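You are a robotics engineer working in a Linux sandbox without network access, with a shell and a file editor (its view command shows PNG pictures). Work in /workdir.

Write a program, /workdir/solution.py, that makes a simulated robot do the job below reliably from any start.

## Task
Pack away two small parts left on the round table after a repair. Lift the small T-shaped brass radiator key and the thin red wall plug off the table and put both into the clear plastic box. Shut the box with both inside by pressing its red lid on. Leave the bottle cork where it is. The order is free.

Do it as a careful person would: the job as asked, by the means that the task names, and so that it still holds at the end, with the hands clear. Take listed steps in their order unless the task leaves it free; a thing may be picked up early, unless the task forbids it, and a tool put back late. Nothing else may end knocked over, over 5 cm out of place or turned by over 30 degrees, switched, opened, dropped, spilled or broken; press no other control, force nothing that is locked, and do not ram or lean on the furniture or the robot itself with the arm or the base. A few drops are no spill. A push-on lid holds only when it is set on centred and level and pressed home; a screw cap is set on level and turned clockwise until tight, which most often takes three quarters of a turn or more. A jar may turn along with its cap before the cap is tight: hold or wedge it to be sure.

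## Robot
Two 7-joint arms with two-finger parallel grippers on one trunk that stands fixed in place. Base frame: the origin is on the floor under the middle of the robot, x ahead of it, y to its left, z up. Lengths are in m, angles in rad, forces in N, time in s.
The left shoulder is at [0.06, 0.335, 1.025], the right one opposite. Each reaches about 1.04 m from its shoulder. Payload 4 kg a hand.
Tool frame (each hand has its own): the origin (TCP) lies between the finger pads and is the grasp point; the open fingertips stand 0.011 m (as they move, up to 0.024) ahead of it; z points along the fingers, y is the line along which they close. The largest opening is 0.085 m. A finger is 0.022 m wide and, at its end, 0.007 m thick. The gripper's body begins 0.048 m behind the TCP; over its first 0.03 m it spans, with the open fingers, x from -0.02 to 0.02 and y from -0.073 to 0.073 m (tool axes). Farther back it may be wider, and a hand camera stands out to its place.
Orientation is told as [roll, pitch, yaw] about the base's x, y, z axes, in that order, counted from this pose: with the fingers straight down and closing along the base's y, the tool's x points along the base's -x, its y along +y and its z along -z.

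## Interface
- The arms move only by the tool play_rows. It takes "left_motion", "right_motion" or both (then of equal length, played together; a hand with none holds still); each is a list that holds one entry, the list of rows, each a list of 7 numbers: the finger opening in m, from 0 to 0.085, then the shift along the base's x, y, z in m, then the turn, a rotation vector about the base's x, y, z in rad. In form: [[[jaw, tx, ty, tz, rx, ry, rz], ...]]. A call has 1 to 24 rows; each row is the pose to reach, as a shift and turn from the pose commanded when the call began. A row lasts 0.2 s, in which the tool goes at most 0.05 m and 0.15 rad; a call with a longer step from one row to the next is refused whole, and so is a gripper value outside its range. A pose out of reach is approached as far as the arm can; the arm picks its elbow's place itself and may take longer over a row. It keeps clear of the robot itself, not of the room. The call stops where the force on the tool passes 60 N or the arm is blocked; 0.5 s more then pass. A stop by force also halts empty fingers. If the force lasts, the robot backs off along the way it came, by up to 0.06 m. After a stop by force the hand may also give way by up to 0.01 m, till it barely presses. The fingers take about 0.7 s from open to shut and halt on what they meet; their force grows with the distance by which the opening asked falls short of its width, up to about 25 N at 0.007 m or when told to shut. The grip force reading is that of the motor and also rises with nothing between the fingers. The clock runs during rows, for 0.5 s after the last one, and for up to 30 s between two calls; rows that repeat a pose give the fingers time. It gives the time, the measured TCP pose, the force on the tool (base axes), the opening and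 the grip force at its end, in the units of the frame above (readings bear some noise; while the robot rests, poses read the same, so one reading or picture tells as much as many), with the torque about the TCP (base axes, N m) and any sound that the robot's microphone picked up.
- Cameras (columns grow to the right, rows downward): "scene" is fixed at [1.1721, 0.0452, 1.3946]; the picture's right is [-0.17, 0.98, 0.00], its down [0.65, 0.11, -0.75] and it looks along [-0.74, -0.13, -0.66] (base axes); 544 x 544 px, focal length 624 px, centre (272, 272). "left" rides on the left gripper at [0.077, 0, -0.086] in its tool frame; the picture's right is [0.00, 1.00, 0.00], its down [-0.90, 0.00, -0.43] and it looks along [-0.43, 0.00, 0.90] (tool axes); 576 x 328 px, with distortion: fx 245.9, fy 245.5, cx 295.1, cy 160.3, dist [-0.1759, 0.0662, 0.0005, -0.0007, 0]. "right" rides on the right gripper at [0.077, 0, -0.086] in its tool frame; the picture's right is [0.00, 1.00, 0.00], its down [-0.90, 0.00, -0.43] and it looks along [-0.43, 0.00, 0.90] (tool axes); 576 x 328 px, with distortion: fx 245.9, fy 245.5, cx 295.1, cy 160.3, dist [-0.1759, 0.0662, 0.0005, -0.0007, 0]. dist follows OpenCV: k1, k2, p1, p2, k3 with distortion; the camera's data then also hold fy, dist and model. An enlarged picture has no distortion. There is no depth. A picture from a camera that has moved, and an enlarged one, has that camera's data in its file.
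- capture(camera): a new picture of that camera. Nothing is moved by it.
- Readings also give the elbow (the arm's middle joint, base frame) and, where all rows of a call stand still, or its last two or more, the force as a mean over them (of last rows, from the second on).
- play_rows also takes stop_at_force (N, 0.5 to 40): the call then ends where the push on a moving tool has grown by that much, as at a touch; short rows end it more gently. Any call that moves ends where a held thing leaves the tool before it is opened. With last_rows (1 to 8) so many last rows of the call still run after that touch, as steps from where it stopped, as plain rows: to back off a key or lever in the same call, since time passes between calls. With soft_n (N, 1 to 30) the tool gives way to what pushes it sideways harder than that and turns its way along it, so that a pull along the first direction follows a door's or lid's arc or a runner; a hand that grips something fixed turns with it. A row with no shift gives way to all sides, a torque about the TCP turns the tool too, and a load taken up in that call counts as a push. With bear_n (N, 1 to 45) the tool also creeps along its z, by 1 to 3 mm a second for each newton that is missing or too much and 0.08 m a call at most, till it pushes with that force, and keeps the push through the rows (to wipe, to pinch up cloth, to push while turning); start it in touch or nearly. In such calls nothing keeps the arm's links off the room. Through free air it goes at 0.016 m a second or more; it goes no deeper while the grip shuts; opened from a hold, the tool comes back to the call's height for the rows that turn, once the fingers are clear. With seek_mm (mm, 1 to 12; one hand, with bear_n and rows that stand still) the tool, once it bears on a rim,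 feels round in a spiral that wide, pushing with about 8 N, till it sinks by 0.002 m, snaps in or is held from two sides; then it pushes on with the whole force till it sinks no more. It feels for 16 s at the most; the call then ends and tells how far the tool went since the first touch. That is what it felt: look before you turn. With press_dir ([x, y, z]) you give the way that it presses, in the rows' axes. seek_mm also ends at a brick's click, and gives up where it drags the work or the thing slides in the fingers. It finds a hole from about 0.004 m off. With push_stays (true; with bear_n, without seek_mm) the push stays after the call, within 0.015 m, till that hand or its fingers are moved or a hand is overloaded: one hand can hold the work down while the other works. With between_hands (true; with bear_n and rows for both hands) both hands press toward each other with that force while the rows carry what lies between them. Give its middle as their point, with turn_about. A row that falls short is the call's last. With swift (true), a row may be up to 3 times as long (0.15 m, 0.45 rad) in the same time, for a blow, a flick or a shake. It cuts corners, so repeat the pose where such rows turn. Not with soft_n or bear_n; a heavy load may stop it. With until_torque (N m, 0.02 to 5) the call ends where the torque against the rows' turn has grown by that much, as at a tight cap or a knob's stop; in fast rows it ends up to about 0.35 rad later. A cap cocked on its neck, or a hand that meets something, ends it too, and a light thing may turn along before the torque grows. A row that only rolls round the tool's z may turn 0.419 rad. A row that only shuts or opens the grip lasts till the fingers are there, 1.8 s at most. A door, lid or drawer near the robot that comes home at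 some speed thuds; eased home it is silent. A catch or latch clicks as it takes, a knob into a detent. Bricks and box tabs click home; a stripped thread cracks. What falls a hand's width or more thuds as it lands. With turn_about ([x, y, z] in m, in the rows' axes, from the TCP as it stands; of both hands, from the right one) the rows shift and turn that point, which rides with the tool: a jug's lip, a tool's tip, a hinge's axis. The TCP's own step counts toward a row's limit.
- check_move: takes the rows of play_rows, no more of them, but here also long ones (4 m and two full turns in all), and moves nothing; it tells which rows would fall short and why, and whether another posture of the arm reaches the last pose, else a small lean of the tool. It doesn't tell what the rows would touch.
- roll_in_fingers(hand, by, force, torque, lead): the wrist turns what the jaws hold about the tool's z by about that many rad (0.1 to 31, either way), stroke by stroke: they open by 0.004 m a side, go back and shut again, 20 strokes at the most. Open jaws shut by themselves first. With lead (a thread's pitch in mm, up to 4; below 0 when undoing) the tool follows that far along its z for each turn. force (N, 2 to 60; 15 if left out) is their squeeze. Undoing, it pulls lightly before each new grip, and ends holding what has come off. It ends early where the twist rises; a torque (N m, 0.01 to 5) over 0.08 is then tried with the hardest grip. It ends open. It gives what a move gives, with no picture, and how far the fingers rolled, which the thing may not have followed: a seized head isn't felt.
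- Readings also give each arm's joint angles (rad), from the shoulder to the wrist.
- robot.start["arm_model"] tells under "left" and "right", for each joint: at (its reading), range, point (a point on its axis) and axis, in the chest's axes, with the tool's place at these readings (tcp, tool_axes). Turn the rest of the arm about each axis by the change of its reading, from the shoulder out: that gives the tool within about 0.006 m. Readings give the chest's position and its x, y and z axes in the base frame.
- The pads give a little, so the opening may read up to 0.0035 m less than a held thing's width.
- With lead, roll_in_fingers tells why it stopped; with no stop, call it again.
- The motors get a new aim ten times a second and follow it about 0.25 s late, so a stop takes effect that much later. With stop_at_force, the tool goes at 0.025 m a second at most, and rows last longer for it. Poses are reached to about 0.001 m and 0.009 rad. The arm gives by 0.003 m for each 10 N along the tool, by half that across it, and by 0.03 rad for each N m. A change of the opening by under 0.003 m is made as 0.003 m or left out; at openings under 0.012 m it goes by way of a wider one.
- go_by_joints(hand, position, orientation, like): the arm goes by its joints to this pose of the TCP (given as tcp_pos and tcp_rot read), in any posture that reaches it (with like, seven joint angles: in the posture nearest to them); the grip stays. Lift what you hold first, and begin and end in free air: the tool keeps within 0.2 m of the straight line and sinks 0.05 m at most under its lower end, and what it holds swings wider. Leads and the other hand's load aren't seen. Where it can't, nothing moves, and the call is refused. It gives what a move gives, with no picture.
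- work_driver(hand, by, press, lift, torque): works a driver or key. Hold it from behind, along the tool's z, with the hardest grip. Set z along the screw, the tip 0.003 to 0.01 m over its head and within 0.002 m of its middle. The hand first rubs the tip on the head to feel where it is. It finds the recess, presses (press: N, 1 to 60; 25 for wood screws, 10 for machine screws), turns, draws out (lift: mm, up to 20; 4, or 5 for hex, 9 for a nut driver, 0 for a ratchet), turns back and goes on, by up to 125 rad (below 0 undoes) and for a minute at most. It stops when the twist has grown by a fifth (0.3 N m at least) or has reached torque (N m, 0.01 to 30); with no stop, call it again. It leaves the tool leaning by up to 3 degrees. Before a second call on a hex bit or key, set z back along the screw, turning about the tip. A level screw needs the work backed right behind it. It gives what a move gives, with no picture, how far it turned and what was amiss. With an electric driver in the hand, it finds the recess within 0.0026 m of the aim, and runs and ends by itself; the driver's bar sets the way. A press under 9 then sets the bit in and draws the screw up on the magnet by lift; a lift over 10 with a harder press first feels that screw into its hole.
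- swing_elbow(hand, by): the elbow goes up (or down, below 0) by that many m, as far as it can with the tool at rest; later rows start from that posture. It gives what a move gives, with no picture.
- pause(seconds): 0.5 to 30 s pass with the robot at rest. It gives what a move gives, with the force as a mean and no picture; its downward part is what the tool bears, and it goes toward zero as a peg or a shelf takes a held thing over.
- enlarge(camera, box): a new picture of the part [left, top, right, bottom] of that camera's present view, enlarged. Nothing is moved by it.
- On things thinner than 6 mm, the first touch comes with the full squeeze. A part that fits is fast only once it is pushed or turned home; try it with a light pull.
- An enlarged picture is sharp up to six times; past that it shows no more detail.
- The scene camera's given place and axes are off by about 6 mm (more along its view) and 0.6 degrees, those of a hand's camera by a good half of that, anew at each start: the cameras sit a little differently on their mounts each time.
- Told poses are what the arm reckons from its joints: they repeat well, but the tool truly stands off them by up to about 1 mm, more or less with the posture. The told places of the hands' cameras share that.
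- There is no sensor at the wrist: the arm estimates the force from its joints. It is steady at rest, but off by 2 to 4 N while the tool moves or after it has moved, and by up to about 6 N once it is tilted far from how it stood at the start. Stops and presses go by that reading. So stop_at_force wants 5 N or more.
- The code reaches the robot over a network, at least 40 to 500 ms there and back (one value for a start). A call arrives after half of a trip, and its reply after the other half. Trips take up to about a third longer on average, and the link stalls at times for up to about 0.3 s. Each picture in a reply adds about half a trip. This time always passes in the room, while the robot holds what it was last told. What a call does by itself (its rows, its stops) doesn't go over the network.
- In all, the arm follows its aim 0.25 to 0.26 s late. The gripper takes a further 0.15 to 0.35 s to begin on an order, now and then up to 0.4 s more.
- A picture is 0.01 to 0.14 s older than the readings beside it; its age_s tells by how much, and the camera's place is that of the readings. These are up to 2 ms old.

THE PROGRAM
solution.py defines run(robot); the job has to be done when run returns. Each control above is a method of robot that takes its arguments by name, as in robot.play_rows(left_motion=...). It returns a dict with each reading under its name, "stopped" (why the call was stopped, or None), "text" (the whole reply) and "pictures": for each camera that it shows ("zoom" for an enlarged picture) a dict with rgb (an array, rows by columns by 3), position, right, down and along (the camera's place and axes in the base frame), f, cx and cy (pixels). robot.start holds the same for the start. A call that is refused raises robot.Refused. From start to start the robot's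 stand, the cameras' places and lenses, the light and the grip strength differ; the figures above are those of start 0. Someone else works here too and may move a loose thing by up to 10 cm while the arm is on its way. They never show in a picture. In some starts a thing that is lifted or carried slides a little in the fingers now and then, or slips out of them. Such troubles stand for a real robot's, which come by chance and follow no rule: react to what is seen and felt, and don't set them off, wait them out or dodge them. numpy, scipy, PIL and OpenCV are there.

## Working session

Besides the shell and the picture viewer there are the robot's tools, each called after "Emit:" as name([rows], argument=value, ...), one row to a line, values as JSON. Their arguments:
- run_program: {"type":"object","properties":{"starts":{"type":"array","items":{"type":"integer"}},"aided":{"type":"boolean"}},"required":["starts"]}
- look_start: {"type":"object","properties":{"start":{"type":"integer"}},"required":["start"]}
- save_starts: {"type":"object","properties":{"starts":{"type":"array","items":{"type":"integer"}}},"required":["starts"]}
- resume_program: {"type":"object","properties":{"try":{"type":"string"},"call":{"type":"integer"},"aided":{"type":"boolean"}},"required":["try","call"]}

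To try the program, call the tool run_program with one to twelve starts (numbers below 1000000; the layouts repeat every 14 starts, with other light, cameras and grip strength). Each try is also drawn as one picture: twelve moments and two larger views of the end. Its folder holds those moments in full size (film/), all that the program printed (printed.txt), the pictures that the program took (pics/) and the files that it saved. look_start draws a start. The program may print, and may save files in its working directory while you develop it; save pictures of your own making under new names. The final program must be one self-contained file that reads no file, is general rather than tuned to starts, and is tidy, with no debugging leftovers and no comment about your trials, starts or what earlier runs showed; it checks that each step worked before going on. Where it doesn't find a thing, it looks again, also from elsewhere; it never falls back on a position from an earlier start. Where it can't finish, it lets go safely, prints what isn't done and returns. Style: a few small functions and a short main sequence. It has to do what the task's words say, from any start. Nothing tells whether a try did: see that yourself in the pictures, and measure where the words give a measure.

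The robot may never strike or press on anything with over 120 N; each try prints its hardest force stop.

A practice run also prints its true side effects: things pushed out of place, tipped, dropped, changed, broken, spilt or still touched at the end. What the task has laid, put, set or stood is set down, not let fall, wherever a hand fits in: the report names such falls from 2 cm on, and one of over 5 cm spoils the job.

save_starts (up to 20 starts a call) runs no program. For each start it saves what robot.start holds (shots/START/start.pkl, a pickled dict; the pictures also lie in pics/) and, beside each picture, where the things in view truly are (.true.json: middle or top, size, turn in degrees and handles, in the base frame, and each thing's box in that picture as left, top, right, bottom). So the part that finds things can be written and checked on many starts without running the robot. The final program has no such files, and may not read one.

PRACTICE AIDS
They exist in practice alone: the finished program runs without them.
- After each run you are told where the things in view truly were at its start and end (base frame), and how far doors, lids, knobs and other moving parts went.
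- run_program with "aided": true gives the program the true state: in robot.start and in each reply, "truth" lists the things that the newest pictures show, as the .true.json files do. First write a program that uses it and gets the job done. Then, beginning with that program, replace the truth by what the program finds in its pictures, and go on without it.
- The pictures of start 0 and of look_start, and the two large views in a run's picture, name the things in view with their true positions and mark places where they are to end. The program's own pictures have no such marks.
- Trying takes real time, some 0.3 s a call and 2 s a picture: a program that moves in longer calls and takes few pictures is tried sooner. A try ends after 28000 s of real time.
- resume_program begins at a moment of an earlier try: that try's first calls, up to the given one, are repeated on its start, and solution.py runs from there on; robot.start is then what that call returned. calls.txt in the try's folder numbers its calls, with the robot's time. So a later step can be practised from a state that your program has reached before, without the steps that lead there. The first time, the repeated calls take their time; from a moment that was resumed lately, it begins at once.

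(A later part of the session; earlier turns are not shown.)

```bash
cd /workdir && cat dev/main.py
```

```text
"""Puts the radiator key and the wall plug into the plastic box and presses its red lid on."""
from collections import namedtuple
from itertools import product

import cv2
import numpy as np
from scipy.ndimage import map_coordinates
from scipy.optimize import least_squares, minimize
from scipy.spatial import ConvexHull
from scipy.spatial.transform import Rotation

HANDS = ("left", "right")
UP = np.array([0.0, 0.0, 1.0])
OPEN = 0.085
FINGERTIP = 0.024        # ahead of the TCP
REACH = 0.712            # from shoulder to wrist
SIGHT = 0.29             # between the fingers and a line of sight that clears them
LOOK_FROM = 0.30
CARRY = 0.115            # height of the TCP over the table while it travels
HOVER = 0.022            # the last stretch, which is covered by touch
LID_RESTS = 0.013        # height of the lid's middle as it lies on the table
SKIRT = 0.008            # how far the lid reaches down over the rim
TRIES = 8

Shape = namedtuple("Shape", "name outline height cue turns cell least")
Thing = namedtuple("Thing", "pos rot score", defaults=[1.0])
Grasp = namedtuple("Grasp", "hand pos rot jaw")


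class Setback(Exception):
    """A step did not come out as it should."""


def expect(condition, otherwise):
    if not condition:
        raise Setback(otherwise)


# Geometry. Flat outlines are arrays of complex numbers, counterclockwise.

def turn(x=0.0, y=0.0, z=0.0):
    return Rotation.from_rotvec([x, y, z]).as_matrix()


def level(angle, length=1.0):
    return length * np.array([np.cos(angle), np.sin(angle), 0.0])


def bearing(v):
    return np.arctan2(v[1], v[0])


def apart(a, b):
    return np.linalg.norm((a - b)[:2])


def tilt(rot):
    return np.arccos(min(abs(rot[2, 2]), 1.0))


def wrap(angle, period=2 * np.pi):
    return (angle + period / 2) % period - period / 2


def attitude(heading, lean):
    """Tool axes: fingers down, camera side toward `heading`, then the fingers swung toward `lean` by its length."""
    return turn(lean[1], -lean[0]) @ turn(z=heading) @ np.diag([1.0, -1.0, -1.0])


def tcp_over(point, rot):
    """Where the TCP is when the lowest part of the fingertips stands on a point."""
    return point - 0.01 * rot[:, 2] + (FINGERTIP - 0.01) * UP


def rounded(length, width, radius):
    centres = (length / 2 - radius) * np.array([1, -1, -1, 1]) + (width / 2 - radius) * np.array([1j, 1j, -1j, -1j])
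    return np.concatenate([centre + radius * 1j ** (k + np.linspace(0, 1, 9)) for k, centre in enumerate(centres)])


def trace(outline, spacing):
    """Evenly spaced points along an outline, and its outward normals there."""
    closed = np.r_[outline, outline[0]]
    way = np.r_[0, np.cumsum(abs(np.diff(closed)))]
    points = np.interp(np.arange(0, way[-1], spacing), way, closed)
    return points, -1j * np.exp(1j * np.angle(np.gradient(points)))


def stack(outline, heights):
    return np.array([[p.real, p.imag, z] for z in heights for p in outline])


def placed(points, thing):
    return points @ thing.rot.T + thing.pos


def hand_gap(grasp, points):
    """The least room between the gripper, which widens behind its fingertips, and some points."""
    x, y, z = ((points - grasp.pos) @ grasp.rot).T
    back = FINGERTIP - z
    half_x = np.interp(back, [0.036, 0.058], [0.011, 0.02])
    half_y = np.interp(back, [0, 0.036, 0.058, 0.1], [0.008, 0.016, 0.04, 0.058]) + grasp.jaw / 2
    return np.max([abs(x) - half_x, abs(y) - half_y, -back], axis=0).min()


# Seeing

def redness(rgb):
    """Above 0 on red things, about 0 on grey ones, below 0 on wood."""
    r, g, b = cv2.split(rgb)
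    return ((r - g) - 0.7 * (r - b)) / (r + 20)


def paleness(rgb):
    r, _, b = cv2.split(np.log(rgb + 10))
    return 1.3 * b - r


KEY = Shape("radiator key", np.array([22 + 3.3j, 2 + 3.3j, 2 + 13.3j, -10 + 13.3j, -10 - 13.3j, 2 - 13.3j, 2 - 3.3j,
                                      22 - 3.3j]) / 1000, 0.004, None, range(0, 360, 10), 0.0012, 0.5)
PLUG = Shape("wall plug", rounded(0.035, 0.007, 0.003), 0.004, lambda rgb: np.maximum(redness(rgb), -0.04),
             range(0, 180, 10), 0.0015, 0.68)
BOX = Shape("box", rounded(0.162, 0.09, 0.026), 0.061, paleness, range(-88, 92, 4), 0.003, 0.76)
BOX_WALLS = stack(np.r_[trace(BOX.outline, 0.004)[0], trace(rounded(0.152, 0.08, 0.021), 0.004)[0]],
                  np.linspace(0, BOX.height, 7))
LID_BODY = np.r_[stack(trace(rounded(0.171, 0.0988, 0.03), 0.004)[0], [-0.0085, 0.007]),
                 stack(trace(rounded(0.168, 0.0958, 0.0285), 0.004)[0], [0.0085])]


class View:
    """A picture and the camera that took it."""

    def __init__(self, picture):
        self.rgb = np.asarray(picture["rgb"], np.float32)
        self.eye = np.array(picture["position"])
        self.axes = np.array([picture["right"], picture["down"], picture["along"]])
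        self.lens = np.array([[picture["f"], 0, picture["cx"] - 0.5],
                              [0, picture.get("fy", picture["f"]), picture["cy"] - 0.5], [0, 0, 1]])
        self.dist = np.array(picture.get("dist", [0] * 5), float)

    def to_slopes(self, points):
        local = (points - self.eye) @ self.axes.T
        return local[:, :2] / np.maximum(local[:, 2:], 0.001)

    def undistort(self, pixels):
        return cv2.undistortPoints(np.float64(pixels).reshape(-1, 1, 2), self.lens, self.dist)[:, 0]

    def table_top(self):
        """The picture with the black gripper and all that lies beyond the table blanked out."""
        smooth = cv2.blur(self.rgb, (3, 3))
        top = np.zeros(smooth.shape[:2], np.uint8)
        for wood in patches(redness(smooth) < -0.07)[:1]:
            cv2.fillConvexPoly(top, cv2.convexHull(wood), 1)
        r, _, b = cv2.split(smooth / np.percentile(smooth[..., 0], 70))
        blank = (top == 0) | ((r < 0.45) & (r - b < 0.09))
        return np.where(blank[..., None], np.float32("nan"), self.rgb)

    def plan(self, centre, half, cell):
        """The level square round `centre` as seen from above: columns run along x, rows along y."""
        count = int(half / cell)
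        to_camera = self.axes @ np.column_stack([[cell, 0, 0], [0, cell, 0], centre - self.eye])
        grid = np.array([[1.0, 0, count], [0, 1, count], [0, 0, 1]])
        u, v = cv2.initUndistortRectifyMap(self.lens, self.dist, np.linalg.inv(to_camera), grid,
                                           (2 * count + 1,) * 2, cv2.CV_32FC1)
        return cv2.remap(self.table_top(), u, v, cv2.INTER_LINEAR, borderValue=(np.nan,) * 3)


def patches(mask):
    """The borders of a mask's patches, the largest first."""
    mask = cv2.morphologyEx(np.uint8(mask), cv2.MORPH_OPEN, np.ones((3, 3)))
    borders = cv2.findContours(mask, cv2.RETR_EXTERNAL, cv2.CHAIN_APPROX_NONE)[0]
    return sorted((b for b in borders if cv2.contourArea(b) > 60), key=cv2.contourArea, reverse=True)


def gradient(image):
    return np.nan_to_num(cv2.Sobel(image, -1, 1, 0) + 1j * cv2.Sobel(image, -1, 0, 1)) / 8


def edges(rgb, cue):
    """Edge normals of strength up to 1: toward less of the cue or, with no cue, of any contrast at twice the angle."""
    rise = gradient(cv2.GaussianBlur(cue(rgb) if cue else np.log(rgb + 10), (0, 0), 0.8))
    if cue:
        return -rise / np.hypot(abs(rise), 0.02)
    return (rise ** 2).sum(-1) / ((abs(rise) ** 2).sum(-1) + 0.05 ** 2)


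def stencil(shape, yaw):
    """The edges that a shape shows at a turn, as weights on a plan's cells."""
    points, normals = trace(shape.outline * np.exp(1j * yaw) / shape.cell, 0.25)
    half = int(abs(shape.outline).max() / shape.cell) + 2
    sheet = np.zeros((2 * half + 1,) * 2, complex)
    cells = np.rint([points.imag, points.real]).astype(int) + half
    np.add.at(sheet, tuple(cells), normals ** (1 if shape.cue else 2) / len(points))
    return sheet


def match(view, shape, centre, radius):
    """The best fit of a shape near a point on the table. A score of 1 or more is a sure one."""
    def two_channels(image):
        return np.float32(np.dstack([image.real, image.imag]))

    plan = view.plan(centre + shape.height * UP, radius + abs(shape.outline).max() + 3 * shape.cell, shape.cell)
    field, yaws = two_channels(edges(plan, shape.cue)), np.radians(shape.turns)
    scores = np.array([cv2.matchTemplate(field, two_channels(stencil(shape, yaw)), cv2.TM_CCORR) for yaw in yaws])
    k, row, column = np.unravel_index(scores.argmax(), scores.shape)
    shift = shape.cell * np.array([column - scores.shape[2] // 2, row - scores.shape[1] // 2, 0])
    return Thing(centre + shift, turn(z=yaws[k]), scores.max() / shape.least)


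def match_box(view, centre, radius):
    """The box, fitted closely to its rim. The rim's apparent size tells its height."""
    rough, cell = match(view, BOX, centre, radius), 0.001
    rim, yaw = rough.pos + BOX.height * UP, bearing(rough.rot[:, 0])
    field = edges(view.plan(rim, 0.11, cell), BOX.cue)
    points, normals = trace(BOX.outline / cell, 2)

    def misfit(x):
        spin = np.exp(1j * (yaw + x[2] / 100))
        at = points * spin * (1 + x[3] / 100) + complex(x[0], x[1]) + len(field) // 2 * (1 + 1j)
        return -(map_coordinates(field, [at.imag, at.real], order=1) / (normals * spin)).real.mean()

    x = minimize(misfit, np.zeros(4), method="Nelder-Mead", options={"initial_simplex": 2 * np.eye(5, 4) - 0.5}).x
    rim = view.eye + (rim + [x[0] * cell, x[1] * cell, 0] - view.eye) / (1 + x[3] / 100)
    return Thing(rim - BOX.height * UP, turn(z=yaw + x[2] / 100), rough.score)


def red_borders(view):
    """For each red patch, the largest first, the slopes of the rays along which it borders on wood."""
    red = cv2.GaussianBlur(redness(view.rgb), (0, 0), 0.8)
    high, low = cv2.dilate(red, np.ones((5, 5))), cv2.erode(red, np.ones((5, 5)))
    to_edge = ((high + low) / 2 - red) / np.conj(gradient(red) + 1e-9)
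    sharp = (low < -0.06) & (high > 0.04) & (abs(to_edge) < 1.5)
    borders = [patch[:, 0].T for patch in patches((red > 0.03) & (view.rgb[..., 0] - view.rgb[..., 1] > 22))]
    borders = [(u + 1j * v + to_edge[v, u])[sharp[v, u]] for u, v in borders]
    return [view.undistort(np.c_[b.real, b.imag]) for b in borders if len(b) > 5]


def fit_lid(view, guess):
    """The lid's pose, fitted to its red silhouette. A score of 1 or more is a sure one."""
    borders = red_borders(view)
    if not borders:
        return guess._replace(score=0.0)
    border = np.concatenate(borders)

    def pose(x):
        return Thing(guess.pos + x[:3] / 1000, turn(*x[3:] / 100) @ guess.rot)

    def silhouette(x):
        return ConvexHull(view.to_slopes(placed(LID_BODY, pose(x))))

    def misses(x):
        lines = silhouette(x).equations
        return (border @ lines[:, :2].T + lines[:, 2]).max(1) * view.lens[0, 0]

    x = np.full(6, 1.0)
    for pixels in (4, 1, 0.4):
        x = least_squares(misses, x, loss="cauchy", f_scale=pixels, max_nfev=30).x
    seen = np.sum(abs(misses(x)) < 0.8) / (silhouette(x).area * view.lens[0, 0])
    return pose(x)._replace(score=seen / 0.4)


def match_lid(view, centre):
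    """The lid, wherever it is in view. Where the fit isn't sure, only the place of the largest red patch."""
    borders = red_borders(view)
    if not borders or len(borders[0]) < 80:
        return Thing(centre, np.eye(3), 0.0)
    rays = np.c_[borders[0], np.ones(len(borders[0]))] @ view.axes
    flat = view.eye + rays * (centre[2] - view.eye[2]) / np.minimum(rays[:, 2:], -0.1)
    middle, sides, angle = cv2.minAreaRect(np.float32(flat[:, :2]))
    patch, yaw = np.r_[middle, centre[2]], wrap(np.radians(angle + 90 * (sides[1] > sides[0])), np.pi)
    pos = view.eye + (patch - view.eye) * np.ptp(LID_BODY[:, 0]) / max(sides)
    best = max((fit_lid(view, Thing(pos, turn(z=yaw) @ turn(roll))) for roll in (0, -0.5, 0.5)), key=lambda t: t.score)
    return best if best.score > 1.3 else Thing(patch, np.eye(3), 0.9)


# Moving

class Rig:
    """The robot, its latest readings, and moves to absolute poses."""

    def __init__(self, robot):
        self.robot = robot
        self.now = dict(robot.start)
        self.jaw = dict.fromkeys(HANDS, OPEN)
        self.sounds = []
        arms = robot.start["arm_model"]
        self.shoulder = {hand: np.add(arms[hand]["point"][1], self.now["chest position"]) for hand in HANDS}
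        self.hand_length = np.linalg.norm(np.subtract(arms["left"]["tcp"], arms["left"]["point"][5]))
        self.camera = (robot.start["pictures"]["left"]["position"] - self.pos("left")) @ self.rot("left")

    def pos(self, hand):
        return np.array(self.now[hand + "_tcp_pos"])

    def rot(self, hand):
        return Rotation.from_euler("xyz", self.now[hand + "_tcp_rot"]).as_matrix() @ np.diag([-1.0, 1.0, -1.0])

    def width(self, hand):
        return self.now[hand + "_gripper_width"]

    def holds(self, hand):
        return self.jaw[hand] == 0 and self.width(hand) > 0.003

    def strain(self, hand, pos, rot):
        """Grows as the arm stretches and the wrist twists; infinite out of reach."""
        wrist = pos - self.hand_length * rot[:, 2] - self.shoulder[hand]
        stretch, twist = np.linalg.norm(wrist), abs(wrap(bearing(rot[:, 0]) - bearing(wrist)))
        return stretch + 0.15 * twist if 0.3 < stretch < REACH and twist < 2.3 else np.inf

    def angles(self, hand, rot):
        """Heading and lean of an attitude; the heading is counted the way that the wrist can turn."""
        lean = rot[:2, 2] / np.sinc(tilt(rot) / np.pi)
        middle = -0.3 if hand == "left" else 0.3
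        return np.array([middle + wrap(bearing(turn(-lean[1], lean[0]) @ rot[:, 0]) - middle), *lean])

    def play(self, hand, rows, **options):
        """False if the call was stopped."""
        self.now.update(self.robot.play_rows(**{hand + "_motion": [rows]}, **options))
        self.sounds += [line for line in self.now["text"].splitlines() if line.startswith("heard")]
        return not self.now["stopped"]

    def follow(self, hand, poses, **options):
        here, facing = self.pos(hand), self.rot(hand)
        rows = [[self.jaw[hand], *(pos - here).tolist(), *Rotation.from_matrix(rot @ facing.T).as_rotvec().tolist()]
                for pos, rot in poses]
        return self.play(hand, rows, **options)

    def move(self, hand, pos, rot, step=0.04, **options):
        """Takes a hand straight to a pose. False if it was stopped."""
        here, first, last = self.pos(hand), self.angles(hand, self.rot(hand)), self.angles(hand, rot)
        swing = abs(last[0] - first[0]) + np.linalg.norm(last[1:] - first[1:])
        count = int(max(np.linalg.norm(pos - here) / step, swing / 0.13)) + 1
        way = np.linspace(np.r_[here, first], np.r_[pos, last], count + 1)[1:]
        poses = [(p[:3], attitude(p[3], p[4:])) for p in way]
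        if not self.follow(hand, poses[:24], **options):
            return False
        return count <= 24 or "out of reach" in self.now["text"] or self.move(hand, pos, rot, step, **options)

    def touch(self, hand, pos, rot):
        """Moves gently toward a pose. True if something was met on the way."""
< truncated lines 340-349 >
...)

    def park(self, hand):
        pos = self.shoulder[hand] + [0.4, 0, 0]
        if np.linalg.norm(self.pos(hand) - pos) > 0.02:
            self.move(hand, pos, attitude(0, (0.5, 0)))

    def view(self, camera):
        return View(self.robot.capture(camera=camera)["pictures"][camera])


# The job

class Job:
    """The steps of the job, and where the things were last seen."""

    def __init__(self, robot):
        self.rig = Rig(robot)
        self.table = min(self.rig.pos(hand)[2] for hand in HANDS) - 0.2
        self.last_seen = {}
        self.box = self.box_in_scene = self.lid = self.lid_home = None
        self.way_back = None

    def on_table(self, point):
        return np.r_[point[:2], self.table]

    def take_turn(self, hand):
        self.rig.park("left" if hand == "right" else "right")

    def look(self, point, hand, rot):
        """A hand's view of a point on the table, from as nearly above it as the arm reaches."""
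        hand = hand or ("left" if point[1] > 0 else "right")
        heading = bearing(point - self.rig.shoulder[hand])
        sight = self.rig.camera + LOOK_FROM * turn(y=-SIGHT)[:, 2]
        choices = [attitude(heading, level(heading, SIGHT + slant)) for slant in np.arange(0, 0.7, 0.05)]
        for rot in ([] if rot is None else [rot]) + choices:
            if self.rig.strain(hand, point - rot @ sight, rot) < np.inf:
                self.take_turn(hand)
                self.rig.jaw[hand] = OPEN
                self.rig.move(hand, point - rot @ sight, rot)
                return self.rig.view(hand)
        return None

    def find(self, name, locate, hand=None, rot=None):
        """Looks where a thing was last seen, then all over, until it shows clearly right under a camera."""
        spots = [np.array([x, y]) for x in (0.6, 0.8, 0.42) for y in (0.01, -0.27, 0.27)]
        for spot in ([self.last_seen[name]] if name in self.last_seen else []) + spots:
            for _ in range(3):
                view = self.look(self.on_table(spot), hand, rot)
                thing = view and locate(view, self.on_table(spot))
                if not thing or thing.score < 0.8:
                    break
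                if apart(thing.pos, self.on_table(spot)) > 0.05:
                    spot = thing.pos
                elif thing.score < 1:
                    break
                else:
                    self.last_seen[name] = thing.pos
                    return thing
        raise Setback(f"the {name} is not to be seen")

    def find_lid(self, hand=None):
        self.lid = self.find("lid", match_lid, hand)

    def find_box(self, hand=None, rot=None):
        self.box = self.find(BOX.name, lambda view, spot: match_box(view, spot, 0.35), hand, rot)
        self.table = self.box.pos[2]
        self.box_in_scene = match(self.rig.view("scene"), BOX, self.box.pos, 0.02)

    def check_box_stayed(self):
        now = match(self.rig.view("scene"), BOX, self.box.pos, 0.13)
        allowed = 0.008 if self.box_in_scene.score > 1 else 0.025
        expect(now.score < 1 or apart(now.pos, self.box_in_scene.pos) < allowed, "the box has moved")

    def choose(self, options, obstacles):
        """Of (grasp, drawback) pairs, the grasp that is within reach, has room and costs least."""
        def cost(option):
            grasp, drawback = option
            strain = max(self.rig.strain(grasp.hand, grasp.pos + rise * UP, grasp.rot) for rise in (0, 0.09))
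            return drawback + strain + 200 * max(0.009 - hand_gap(grasp, obstacles), 0)

        best = min(options, key=cost)
        expect(cost(best) < np.inf, "it is out of reach")
        return best[0]

    def hover(self, grasp):
        """Takes a hand over a grasp at carrying height."""
        self.take_turn(grasp.hand)
        height = max(self.table + CARRY, grasp.pos[2] + 2 * HOVER)
        self.rig.rise_to(grasp.hand, height)
        expect(self.rig.move(grasp.hand, np.r_[grasp.pos[:2], height], grasp.rot, step=0.03), "the hand was stopped")

    def lower(self, grasp):
        free = self.rig.move(grasp.hand, grasp.pos + HOVER * UP, grasp.rot, step=0.02, stop_at_force=10)
        expect(free, "the hand was stopped on its way down")

    def approach(self, grasp):
        """Brings empty fingers to just above a grasp and gives their camera's view from there."""
        self.rig.jaw[grasp.hand] = grasp.jaw
        self.hover(grasp)
        self.lower(grasp)
        return self.rig.view(grasp.hand)

    def land(self, grasp):
        expect(self.rig.touch(grasp.hand, grasp.pos - HOVER * UP, grasp.rot), "nothing was felt")

    def seize(self, grasp):
        self.land(grasp)
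        self.rig.grip(grasp.hand, 0)
        self.way_back = grasp
        self.rig.rise_to(grasp.hand, self.rig.pos(grasp.hand)[2] + 0.02, step=0.005)
        self.rig.rise_to(grasp.hand, self.table + CARRY)
        expect(self.rig.holds(grasp.hand), "the fingers are empty")

    def release(self, hand):
        self.rig.grip(hand, self.rig.width(hand) + 0.01)
        self.rig.rise_to(hand, self.rig.pos(hand)[2] + 0.02, step=0.005)

    def withdraw(self):
        """Sets what is still held back on the table and lifts the hands clear."""
        for hand in HANDS:
            self.rig.rise_to(hand, self.table + CARRY + 0.02)
            if self.rig.holds(hand) and self.way_back:
                _, pos, rot, _ = self.way_back
                self.rig.move(hand, np.r_[pos[:2], self.rig.pos(hand)[2]], rot, step=0.03)
                self.rig.touch(hand, pos - HOVER * UP, rot)
                self.release(hand)
                self.rig.rise_to(hand, self.table + CARRY + 0.02)

    def survey(self):
        """Finds the lid, whose known size tells the height of the table."""
        for hand in HANDS:
            self.rig.park(hand)
        self.find_lid()
        self.table = self.lid.pos[2] - LID_RESTS
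        self.lid_home = self.lid
        return True

    def part_grasps(self, shape, part):
        for hand, quarter, lean, sideways in product(HANDS, range(4), np.arange(-0.4, 0.75, 0.1), (0, -0.15, 0.15)):
            heading = bearing(part.rot[:, 0]) + quarter * np.pi / 2
            rot = attitude(heading, level(heading, lean) + level(heading + np.pi / 2, sideways))
            jaw = 2 * abs((shape.outline / 1j ** quarter).imag).max() + 0.023
            drawback = abs(lean) + 2 * abs(sideways) + 0.6 * (quarter % 2) + apart(self.box.pos, self.rig.shoulder[hand])
            yield Grasp(hand, tcp_over(part.pos, rot), rot, jaw), drawback

    def box_places(self, hand, end):
        """Poses that hold a part on the box's floor, the fingers closing along its length, best toward one end."""
        along, outward = self.box.rot[:, 0], bearing(self.box.pos - self.rig.shoulder[hand])
        for side, lean, shift in product((-1, 1), np.arange(0, 0.75, 0.05), np.arange(-0.05, 0.051, 0.005)):
            rot = attitude(bearing(along) + side * np.pi / 2, level(outward, lean))
            pos = tcp_over(self.box.pos + shift * along + 0.004 * UP, rot)
            yield Grasp(hand, pos, rot, self.rig.width(hand) + 0.01), 2 * lean - 10 * end * shift

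    def pack(self, shape, end):
        """One go at a part. True once it is seen to lie in the box."""
        self.find_box()
        part = self.find(shape.name, lambda view, spot: match(view, shape, spot, 0.3))
        if np.all(abs((part.pos - self.box.pos) @ self.box.rot)[:2] < [0.073, 0.037]):
            return True
        walls = placed(BOX_WALLS, self.box)
        grasp = self.choose(self.part_grasps(shape, part), np.r_[walls, placed(LID_BODY, self.lid)])
        close = match(self.approach(grasp), shape, part.pos, 0.012)
        expect(close.score > 0.9, f"the {shape.name} has moved")
        self.seize(grasp._replace(pos=grasp.pos + close.pos - part.pos))
        place = self.choose(self.box_places(grasp.hand, end), walls)
        self.hover(place)
        self.check_box_stayed()
        self.lower(place)
        self.land(place)
        expect(self.rig.holds(grasp.hand), f"the {shape.name} has slipped out")
        self.release(grasp.hand)
        self.last_seen[shape.name] = self.box.pos
        return False

    def seat_pose(self, lid):
        """Where the lid sits on the box, by the shorter turn."""
        flip = np.pi * (lid.rot[:, 0] @ self.box.rot[:, 0] < 0)
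        return Thing(self.box.pos + BOX.height * UP, self.box.rot @ turn(z=flip))

    def is_seated(self, lid):
        return abs(lid.pos[2] - self.table - BOX.height) < 0.0035 and tilt(lid.rot) < 0.045

    def lid_grasps(self, hand):
        """Pinches on the raised rim of a long side that the arm can also take to the box."""
        for side, heading, lean in product((-1, 1), (0, np.pi), np.arange(0.3, 0.75, 0.05)):
            rot = attitude(heading, level(heading, lean))
            pos = tcp_over(np.array([-0.005 * np.cos(heading), 0.042 * side, 0.005]), rot)
            seat = self.seat_pose(self.lid)
            strain = self.rig.strain(hand, placed(pos, seat) + 0.04 * UP, seat.rot @ rot)
            yield Grasp(hand, placed(pos, self.lid), self.lid.rot @ rot, 0.03), 3 * abs(lean - 0.45) + strain

    def held_lid(self, hand, in_hand):
        """Sees how the lid lies in the hand, in the tool's axes, starting from how it lay before."""
        expect(self.rig.holds(hand), "the lid has slipped out")
        tool = Thing(self.rig.pos(hand), self.rig.rot(hand))
        self.lid = fit_lid(self.rig.view(hand), Thing(placed(in_hand.pos, tool), tool.rot @ in_hand.rot))
        expect(self.lid.score > 1, "the lid is not clearly seen")
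        in_hand = Thing((self.lid.pos - tool.pos) @ tool.rot, tool.rot.T @ self.lid.rot)
        self.way_back = Grasp(hand, *carrying(in_hand, self.lid_home), 0)
        return in_hand

    def seat(self, hand, in_hand, seat, corner):
        """Hooks one corner of the lid over the rim, draws the box into it, and lowers the rest while still drawing."""
        def pose(x, y, z, slant):
            pivot = corner * [0.075, 0.038, 0]
            lean = turn(-FUNNEL['roll'] * corner[1] * slant, FUNNEL['pitch'] * corner[0] * slant)
            middle = corner * [x, y, z] / 1000 + pivot - lean @ pivot
            return carrying(in_hand, Thing(placed(middle, seat), seat.rot @ lean))

        def path(*keys):
            return [pose(*key) for a, b in zip(keys, keys[1:]) for key in np.linspace(a[:4], b[:4], b[4] + 1)[1:]]

        first, second = FUNNEL['first'], FUNNEL['second']
        expect(self.rig.move(hand, *pose(*first[0][:4]), step=0.01, stop_at_force=8), "the lid met something")
        expect(self.rig.follow(hand, path(*first), stop_at_force=6), "the lid met the rim")
        self.rig.follow(hand, path(*second), stop_at_force=6)

    def put_lid_on(self, hand):
        lying = self.lid.pos[2] < self.table + 0.02
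        grasp = self.choose(self.lid_grasps(hand), placed(BOX_WALLS, self.box))
        if lying:
            self.lid_home = self.lid
            self.find_box(hand, self.seat_pose(self.lid).rot @ self.lid.rot.T @ grasp.rot)
        lid = fit_lid(self.approach(grasp), self.lid)
        expect(lid.score > 1 and apart(lid.pos, self.lid.pos) < 0.008, "the lid has moved")
        grasp = grasp._replace(pos=grasp.pos + lid.pos - self.lid.pos)
        in_hand = Thing((lid.pos - grasp.pos) @ grasp.rot, grasp.rot.T @ lid.rot)
        self.seize(grasp)
        in_hand = self.held_lid(hand, in_hand)
        expect(lying, "the lid lay askew and goes back on the table first")
        self.check_box_stayed()
        seat = self.seat_pose(lid)
        corner = np.sign([lid.rot[2, 0], (grasp.pos - lid.pos) @ lid.rot[:, 1] * FUNNEL['side'], 1])
        pos, rot = carrying(in_hand, seat)
        self.rig.rise_to(hand, pos[2] + 0.033)
        expect(self.rig.move(hand, pos + 0.033 * UP, rot, step=0.02), "the hand was stopped")
        in_hand = self.held_lid(hand, in_hand)
        self.seat(hand, in_hand, seat, corner)
        self.held_lid(hand, in_hand)
        expect(self.is_seated(self.lid), "the lid did not go over the rim")
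        self.release(hand)
        self.last_seen["lid"] = self.lid.pos

    def press(self, hand):
        """Presses the middle of the seated lid, harder each time, until it snaps."""
        outward = bearing(self.lid.pos - self.rig.shoulder[hand])
        rots = [attitude(outward, level(outward, lean)) for lean in np.arange(0, 0.75, 0.05)]
        options = [(Grasp(hand, self.lid.pos + 0.005 * UP - FINGERTIP * rot[:, 2], rot, 0), 2 * tilt(rot)) for rot in rots]
        grasp = self.choose(options, self.box.pos[None])
        lid = fit_lid(self.approach(grasp), self.lid)
        expect(lid.score > 1 and apart(lid.pos, self.lid.pos) < 0.008, "the box has moved")
        self.land(grasp)
        for force in (20, 32, 45):
            if not self.has_snapped():
                self.rig.play(hand, [[0] * 7] * 10, bear_n=force, press_dir=[0, 0, -1])
        if not self.has_snapped():
            self.rig.move(hand, self.rig.pos(hand) - 0.015 * UP, grasp.rot, step=0.001, stop_at_force=8)
        self.rig.rise_to(hand, self.rig.pos(hand)[2] + 0.08)

    def has_snapped(self):
        return any("snap" in sound for sound in self.rig.sounds)

    def shut(self):
        """One go at the lid. True once it has snapped and is seen to sit level on the box."""
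        hand = "left" if self.box.pos[1] + self.lid_home.pos[1] > 0.1 else "right"
        self.find_lid(hand)
        if not self.is_seated(self.lid):
            self.rig.sounds.clear()
            self.put_lid_on(hand)
        elif self.has_snapped():
            return True
        else:
            self.press(hand)
        return False

    def persist(self, step, *args):
        """Repeats a step, each time from a fresh look, until it sees its work done."""
        for _ in range(TRIES):
            try:
                if step(*args):
                    return True
            except (Setback, self.rig.robot.Refused) as reason:
                print(f"Trying again: {reason}.")
            self.withdraw()
        return False


def carrying(in_hand, goal):
    """The pose of the tool that brings a held thing to a goal."""
    rot = goal.rot @ in_hand.rot.T
    return goal.pos - rot @ in_hand.pos, rot


FUNNEL = dict(side=1, roll=0.1, pitch=0.04, first=[(5, 5, 24, 1), (5, 5, 3, 1, 6)],
              second=[(5, 5, 3, 1), (5, -3, 3, 1, 4), (-3, -6, 3, 1, 4), (-7, -11, 3, 0, 10), (-8, -12.5, -6, 0, 6)])


def run(robot):
    job = Job(robot)
    undone = [KEY.name, PLUG.name]
    if job.persist(job.survey):
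        undone = [shape.name for shape, end in ((KEY, -1), (PLUG, 1)) if not job.persist(job.pack, shape, end)]
    shut = not undone and job.persist(job.shut)
    for hand in HANDS:
        job.rig.park(hand)
    for name in undone:
        print(f"Not done: the {name} is not in the box.")
    print("Both parts are in the box and its lid is on." if shut else "Not done: the box is not shut.")
```

```bash
cd /workdir && cat dev/proxy.py && cat dev/e9.py && cat dev/motion.py && cat dev/mont.py && ls runs dev
```

```text
import pickle
def log(*a):
    with open('log.txt','a') as f: print(*a,file=f)
class Proxy:
    def __init__(s, robot):
        s._r = robot; s.start = robot.start; s.Refused = robot.Refused; s.n = 0; s.truth = {}; s.tag = ''
        s._see(robot.start); s.last=dict(robot.start)
        pickle.dump(robot.start, open('start.pkl', 'wb'))
    def _see(s, o):
        for t in o.get('truth', []):
            if t['name'] in ('lid', 'food box', 'wall plug', 'radiator key', 'cork'):
                old = s.truth.get(t['name'])
                s.truth[t['name']] = t
    def __getattr__(s, name):
        f = getattr(s._r, name)
        def call(**kw):
            o = f(**kw); s.n += 1; s._see(o)
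            short = ' '.join(f"{n.split()[-1]}{t['centre']}y{t['yaw']:.0f}t{t['tilt']}".replace(' ', '') for n, t in sorted(s.truth.items()) if s.last.get('T'+n) != (t['centre'], t['yaw'], t['tilt']))
            for n, t in s.truth.items(): s.last['T'+n] = (t['centre'], t['yaw'], t['tilt'])
            if name in ('capture', 'enlarge'):
                pickle.dump(dict(pic=list(o['pictures'].values())[0], truth=dict(s.truth), seen=[t['name'] for t in o.get('truth', [])], now={k: v for k, v in s.last.items() if k != 'pictures'}, cam=kw['camera'], tag=s.tag), open(f'p{s.n:03d}_{kw["camera"]}_{s.tag}.pkl', 'wb'))
                log(f'#{s.n} {name} {kw["camera"]} {s.tag} {short}')
            else:
                s.last.update(o)
                extra = [l[:150] for l in o['text'].split('\n') if not l.startswith(('left_', 'right_', 'time_s', 'chest')) and 'allow a turn' not in l]
                for h in ('left', 'right'):
                    if h + '_motion' in kw or kw.get('hand') == h:
                        log(f"#{s.n} {o['time_s']} {h[0]} {o[h+'_tcp_pos']} {o[h+'_tcp_rot']} F{o[h+'_ft_force']} w{o[h+'_gripper_width']}".replace(', ', ','), short, [e.replace('the force on the tool changed by as much as was asked; the commanded pose now lies on the row\'s line, as far along as the tool got'[:100], 'TOUCH')[:130] for e in extra] or '')
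            return o
        return call
TABLE=0.75
def tp(P,name):
    t=P.truth[name]; return np.array(t['centre']),np.radians(t['yaw'])
def park(rig,hand):
    return rig.shoulder[hand]+[0.40,0,0.0],attitude(0,(0.6,0))
def follow(rig,hand,poses,**options):
    p0,R0=rig.pos(hand),rig.rot(hand)
    return rig.play({hand:[[rig.jaw[hand],*(p-p0).tolist(),*Rotation.from_matrix(R@R0.T).as_rotvec().tolist()] for p,R in poses]},**options)
def run(robot):
    rng=np.random.default_rng(int(robot.start['left_tcp_pos'][0]*1e4)*7+int(robot.start['right_tcp_pos'][0]*1e4))
    P=Proxy(robot); rig=Rig(P); hand='right'; ln=0.45
    rig.move_all({h:park(rig,h) for h in HANDS})
    rig.move(hand,np.array([0.6,-0.2,1.0]),attitude(0,(0.6,0)))
    rig.picture('scene'); rig.picture('right'); rig.picture('left')
    def state():
        T=P.truth; b,by=tp(P,'food box'); l,ly=tp(P,'lid')
        d=turn(z=-by)@(l-np.r_[b[:2],TABLE+0.061])*1e3
        return f"({d[0]:.0f},{d[1]:.0f},{d[2]:.0f}) y{np.degrees(wrap(ly-by,np.pi)):.0f} t{T['lid']['tilt']}"
    for k in range(4):
        l,ly=tp(P,'lid'); ly=wrap(ly,np.pi)
        rot=attitude(ly,level(ly,ln+0.057)[:2])
        tip=l+[0,0,0.005]+turn(z=ly)@[-0.01,-0.042,0]-rot[:,2]*0.023+UP*0.011*np.sin(ln)
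        rig.jaw[hand]=0.03
        rig.move(hand,tip+0.025*UP,rot); rig.picture('right')
        if np.linalg.norm(tp(P,'lid')[0]-l)>0.004: rig.rise(hand,0.1); continue
        rig.touch(hand,tip-0.01*UP,rot)
        rig.grip(hand,0)
        rig.rise(hand,0.025,step=0.005)
        rot=attitude(ly,level(ly,ln)[:2])
        rig.move(hand,np.r_[rig.pos(hand)[:2],0.875],rot,step=0.02)
        rig.move(hand,rig.pos(hand)+[0,0.08,0],rot,step=0.02)
        if rig.width(hand)>0.005: break
        rig.rise(hand,0.05); rig.picture('right')
    rig.picture('scene')
    l,ly=tp(P,'lid'); ly=wrap(ly,np.pi)
    R=turn(z=-ly)@rot
    for trial in range(10):
        b,by=tp(P,'food box'); by=wrap(by,np.pi); l,ly=tp(P,'lid'); ly=wrap(ly,np.pi)
        if rig.width(hand)<0.005 or P.truth['lid']['tilt']>1: print('lost/tilted',P.truth['lid']['tilt']); break
        off=turn(z=-ly)@(rig.pos(hand)-l)
        err=rng.uniform(-1,1,3)*[2.5,2.5,0.7]; dyaw=rng.uniform(-0.02,0.02)
        seat=np.r_[b[:2],TABLE+0.061]+err*1e-3; by+=dyaw
        sx=int(rng.choice([1,1,-1])); depth=int(rng.choice([3,5])); push=float(rng.choice([2,5]))
        corner=np.array([0.075*sx,0.038,0])
        def at(x,y,z,k):
            Q=turn(-(depth+1.5)/76*k,sx*(depth+1.5)/150*k)
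            return seat+turn(z=by)@(np.array([x*sx,y,z])*1e-3+corner+Q@(off-corner)),turn(z=by)@Q@R
        h=8-depth
        x0=5 if sx>0 else 0
        rig.move(hand,*at(5 if sx>0 else -2.5,5,22,1),step=0.03)
        if sx<0:
            keys=[(-2.5,5,22,1),(-2.5,5,h+6,1),(5,5,h+6,1),(5,5,h,1)]; n=[3,3,3]
        else:
            keys=[(5,5,22,1),(5,5,h,1)]; n=[6]
        def path(keys,n): return [at(*(np.array(a)+(np.array(c)-a)*i/m)) for a,c,m in zip(keys,keys[1:],n) for i in range(1,m+1)]
        ok=follow(rig,hand,path(keys,n),stop_at_force=6); s1=state()
        keys=[(5,5,h,1),(5,-3,h,1),(-3,-4,h,1),(-3-push,-4-push,h,0),(-3-push*1.3,-4-push*1.3,-4,0)]
        ok2=follow(rig,hand,path(keys,[4,4,10,6]),stop_at_force=6); s2=state()
        z=(rig.pos(hand)-seat-off)[2]*1e3+err[2]
        print(f'sx{sx} d{depth} p{push:.0f} e{np.round(err,1)} {dyaw:.3f} {ok:d}{ok2:d}| {s1} | {s2} z{z:.1f} box',np.round((tp(P,'food box')[0]-b)[:2]*1e3),'OK' if tp(P,'lid')[0][2]<0.8125 and P.truth['lid']['tilt']<2 else 'FAIL')
        rig.rise(hand,0.03,step=0.005)
        rig.move(hand,rig.pos(hand),turn(z=by)@R)
import cv2
import numpy as np
from scipy.optimize import least_squares
from scipy.spatial.transform import Rotation

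HANDS = ("left", "right")
UP = np.array([0.0, 0.0, 1.0])
OPEN = 0.085
REACH = 0.712
TOUCH_N = 6
CAMERA_AT = np.array([0.077, 0.0, -0.086])
CAMERA_SLANT = 0.29


def turn(x=0.0, y=0.0, z=0.0):
    return Rotation.from_rotvec([x, y, z]).as_matrix()


def level(angle, length=1.0):
    return length * np.array([np.cos(angle), np.sin(angle), 0.0])


def bearing(v):
    return np.arctan2(v[1], v[0])


def wrap(angle, period=2 * np.pi):
    return (angle + period / 2) % period - period / 2


def attitude(heading, lean=(0.0, 0.0)):
    """Tool axes: fingers down, camera side toward `heading`, then the fingers swung toward `lean` by its length."""
    return turn(lean[1], -lean[0]) @ turn(z=heading) @ np.diag([1.0, -1.0, -1.0])


def tip_ahead(jaw):
    return np.sqrt(0.0575 ** 2 - (jaw / 2 - 0.005) ** 2) - 0.0333


class Rig:
    """The robot, its latest readings, and moves to absolute poses."""

    def __init__(self, robot):
        self.robot = robot
        self.now = dict(robot.start)
        self.jaw = dict.fromkeys(HANDS, OPEN)
        self.heard = ""
        joints = {hand: robot.start["arm_model"][hand] for hand in HANDS}
        self.shoulder = {h: np.add(j["point"][1], self.now["chest position"]) for h, j in joints.items()}
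        self.hand_length = np.linalg.norm(np.subtract(joints["left"]["tcp"], joints["left"]["point"][5]))

    def pos(self, hand):
        return np.array(self.now[hand + "_tcp_pos"])

    def rot(self, hand):
        return Rotation.from_euler("xyz", self.now[hand + "_tcp_rot"]).as_matrix() @ np.diag([-1.0, 1.0, -1.0])

    def width(self, hand):
        return self.now[hand + "_gripper_width"]

    def outward(self, hand, point):
        return bearing(point - self.shoulder[hand])

    def reaches(self, hand, pos, rot):
        wrist = pos - self.hand_length * rot[:, 2] - self.shoulder[hand]
        return 0.3 < np.linalg.norm(wrist) < REACH and abs(wrap(bearing(rot[:, 0]) - bearing(wrist))) < 2.3

    def angles(self, hand, rot):
        """Heading and lean of an attitude; the heading is counted the way that the wrist can turn."""
        z = rot[:, 2]
        lean = z[:2] / np.sinc(np.arccos(np.clip(-z[2], -1, 1)) / np.pi)
        middle = -0.3 if hand == "left" else 0.3
        heading = bearing(turn(-lean[1], lean[0]) @ rot[:, 0])
        return np.array([middle + wrap(heading - middle), *lean])

    def play(self, rows, **options):
        reply = self.robot.play_rows(**{hand + "_motion": [r] for hand, r in rows.items()}, **options)
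        self.now.update(reply)
        self.heard = " ".join(line for line in reply["text"].splitlines() if line.startswith("heard"))
        return not reply["stopped"]

    def move_all(self, goals, step=0.045, **options):
        """Takes each hand straight to its (position, attitude). False if the move was stopped."""
        while True:
            ways = {h: (pos - self.pos(h), self.angles(h, self.rot(h)), self.angles(h, rot))
                    for h, (pos, rot) in goals.items()}
            count = int(max(max(np.linalg.norm(shift) / step, (abs(b[0] - a[0]) + np.linalg.norm(b[1:] - a[1:])) / 0.14)
                            for shift, a, b in ways.values())) + 1
            rows = {hand: [] for hand in goals}
            for part in np.arange(1, min(count, 22) + 1) / count:
                for hand, (shift, a, b) in ways.items():
                    heading, *lean = a + part * (b - a)
                    spin = Rotation.from_matrix(attitude(heading, lean) @ self.rot(hand).T).as_rotvec()
                    rows[hand].append([self.jaw[hand], *(part * shift).tolist(), *spin.tolist()])
            if not self.play(rows, **options):
                return False
            if count <= 22 or "out of reach" in self.now["text"]:
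                return True

    def move(self, hand, pos, rot=None, **options):
        return self.move_all({hand: (pos, self.rot(hand) if rot is None else rot)}, **options)

    def rise(self, hand, by, step=0.02):
        return self.move(hand, self.pos(hand) + by * UP, step=step)

    def touch(self, hand, pos, rot=None):
        """Moves gently toward `pos`. True if something was met on the way."""
        return not self.move(hand, pos, rot, step=0.003, stop_at_force=TOUCH_N)

    def grip(self, hand, jaw):
        self.jaw[hand] = float(np.clip(jaw, 0.0, OPEN))
        self.play({hand: [[self.jaw[hand], 0, 0, 0, 0, 0, 0]] * 2})
        return self.width(hand)

    def picture(self, camera):
        return self.robot.capture(camera=camera)["pictures"][camera]
import sys,pickle,numpy as np
from PIL import Image
def load(f):
    if f.endswith('.pkl'):
        o=pickle.load(open(f,'rb')); p=o['pictures'] if 'pictures' in o else {'x':o['pic']}
        return Image.fromarray(list(p.values())[0]['rgb'])
    return Image.open(f).convert('RGB')
out=sys.argv[1]; cols=int(sys.argv[2]); sc=float(sys.argv[3]); ims=[load(f) for f in sys.argv[4:]]
ims=[i.resize((int(i.width*sc),int(i.height*sc)),Image.LANCZOS) for i in ims]
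w=max(i.width for i in ims); h=max(i.height for i in ims)
M=Image.new('RGB',(w*cols,h*((len(ims)+cols-1)//cols)))
for n,i in enumerate(ims): M.paste(i,(w*(n%cols),h*(n//cols)))
M.save(out); print(M.size,[i.size for i in ims])
dev:
a1.py
e1.py
e2.py
e3.py
e4.py
e5.py
e6.py
e7.py
e8.py
e9.py
main.py
match.py
mont.py
motion.py
proxy.py
t0.py
t1.py
t2.py
t3.py
t4.py
t5.py
t6.py
t7.py
view.py
xlib.py

runs:
002_start0
003_start1
004_start1
005_start1
006_start1
007_start1
008_start2
009_start10
009_start11
009_start12
009_start13
009_start14
009_start3
009_start4
009_start5
009_start6
009_start7
009_start8
009_start9
010_start1
010_start10
010_start12
010_start15
010_start18
010_start4
010_start7
011_start0
011_start1
011_start10
011_start11
011_start2
011_start3
011_start4
011_start5
011_start6
011_start7
011_start8
011_start9
012_start0
012_start1
012_start10
012_start11
012_start2
012_start3
012_start4
012_start5
012_start6
012_start7
012_start8
012_start9
```

```bash
cd /workdir && sed -n 335,356p dev/main.py; cat dev/t7.py; ls runs/012_start0 runs/012_start0/*/ | head -50; cat runs/012_start0/printed.txt | head -30
```

```text
        return count <= 24 or "out of reach" in self.now["text"] or self.move(hand, pos, rot, step, **options)

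    def touch(self, hand, pos, rot):
        """Moves gently toward a pose. True if something was met on the way."""
        return not self.move(hand, pos, rot, step=0.004, stop_at_force=6)

    def rise_to(self, hand, height, step=0.02):
        for _ in range(3):
            if self.pos(hand)[2] < height - 0.005:
                self.move(hand, np.r_[self.pos(hand)[:2], height], self.rot(hand), step)

    def grip(self, hand, jaw):
        self.jaw[hand] = float(min(jaw, OPEN))
        self.play(hand, [[self.jaw[hand], 0, 0, 0, 0, 0, 0]] * 2)

    def park(self, hand):
        pos = self.shoulder[hand] + [0.4, 0, 0]
        if np.linalg.norm(self.pos(hand) - pos) > 0.02:
            self.move(hand, pos, attitude(0, (0.5, 0)))

    def view(self, camera):
        return View(self.robot.capture(camera=camera)["pictures"][camera])
exec(open('dev/main.py').read())
import pickle,glob,sys,time
cv2.setNumThreads(1)
def get(s,tag,i=0):
    fs=sorted(glob.glob(f'runs/009_start{s}/*{tag}.pkl'))
    if not fs: return None,None
    o=pickle.load(open(fs[i],'rb')); return View(o['pic']),o['truth']
def eul(R): return np.degrees(Rotation.from_matrix(R).as_euler('xyz'))
np.set_printoptions(precision=1,suppress=True,linewidth=200)
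for s in range(3,15):
    v,T=get(s,'lid_top'); t0=time.time(); c=np.array(T['lid']['centre']); l=match_lid(v,np.r_[c[:2],0.87]); t1=time.time()
    out=f"{s:2d} lid {(l.pos-c)*1e3} {eul(l.rot)} {l.score:.2f} {t1-t0:.1f}s"
    for tag,i in (('lid_low',0),('right_lid_held',-1)):
        v,T=get(s,tag,i); c=np.array(T['lid']['centre']); l2=fit_lid(v,Thing(c+[.004,-.004,.008],turn(.1,.05,.03))); out+=f" | {(l2.pos-c)*1e3} {eul(l2.rot)[:2]} {l2.score:.2f}"
    v,T=get(s,'right_in_box'); c=np.array(T['food box']['centre']); c[2]=0.75; b=match_box(v,c+[0.01,0.02,0],0.3)
    out+=f" | box {(b.pos-c)*1e3} {eul(b.rot)[2]-T['food box']['yaw']:.1f} {b.score:.2f} dz {(b.pos[2]-0.75-l.pos[2]+0.763)*1e3:.1f}"
    print(out)
runs/012_start0:
calls.txt
film
film.png
log.txt
p004_scene_.pkl
p005_right_.pkl
p006_left_.pkl
p008_right_.pkl
p014_scene_.pkl
pics
printed.txt
solution.py
start.pkl

runs/012_start0/film/:
00_0s.png
01_7s.png
02_10s.png
03_16s.png
04_21s.png
05_23s.png
06_32s.png
07_38s.png
08_43s.png
09_49s.png
10_54s.png
11_57s.png

runs/012_start0/pics/:
000_left.json
000_left.png
000_right.json
000_right.png
000_scene.json
000_scene.png
005_scene.json
005_scene.png
006_right.json
006_right.png
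007_left.json
007_left.png
009_right.json
009_right.png
017_scene.json
017_scene.png
sx1 d5 p5 e[ 1.6 -2.  -0.4] 0.001 11| (7,4,11) y0 t5 | (0,0,0) y0 t0 z-0.9 box [ -7. -12.] OK
sx1 d3 p5 e[ 1.3  1.4 -0.5] -0.019 11| (5,8,9) y-1 t3 | (0,-1,0) y1 t1 z-0.2 box [-8. -7.] OK
sx1 d3 p2 e[-1.4 -2.   0.3] 0.006 11| (5,3,10) y1 t3 | (0,-5,5) y1 t9 z-1.0 box [-6. -4.] FAIL
lost/tilted 8
```

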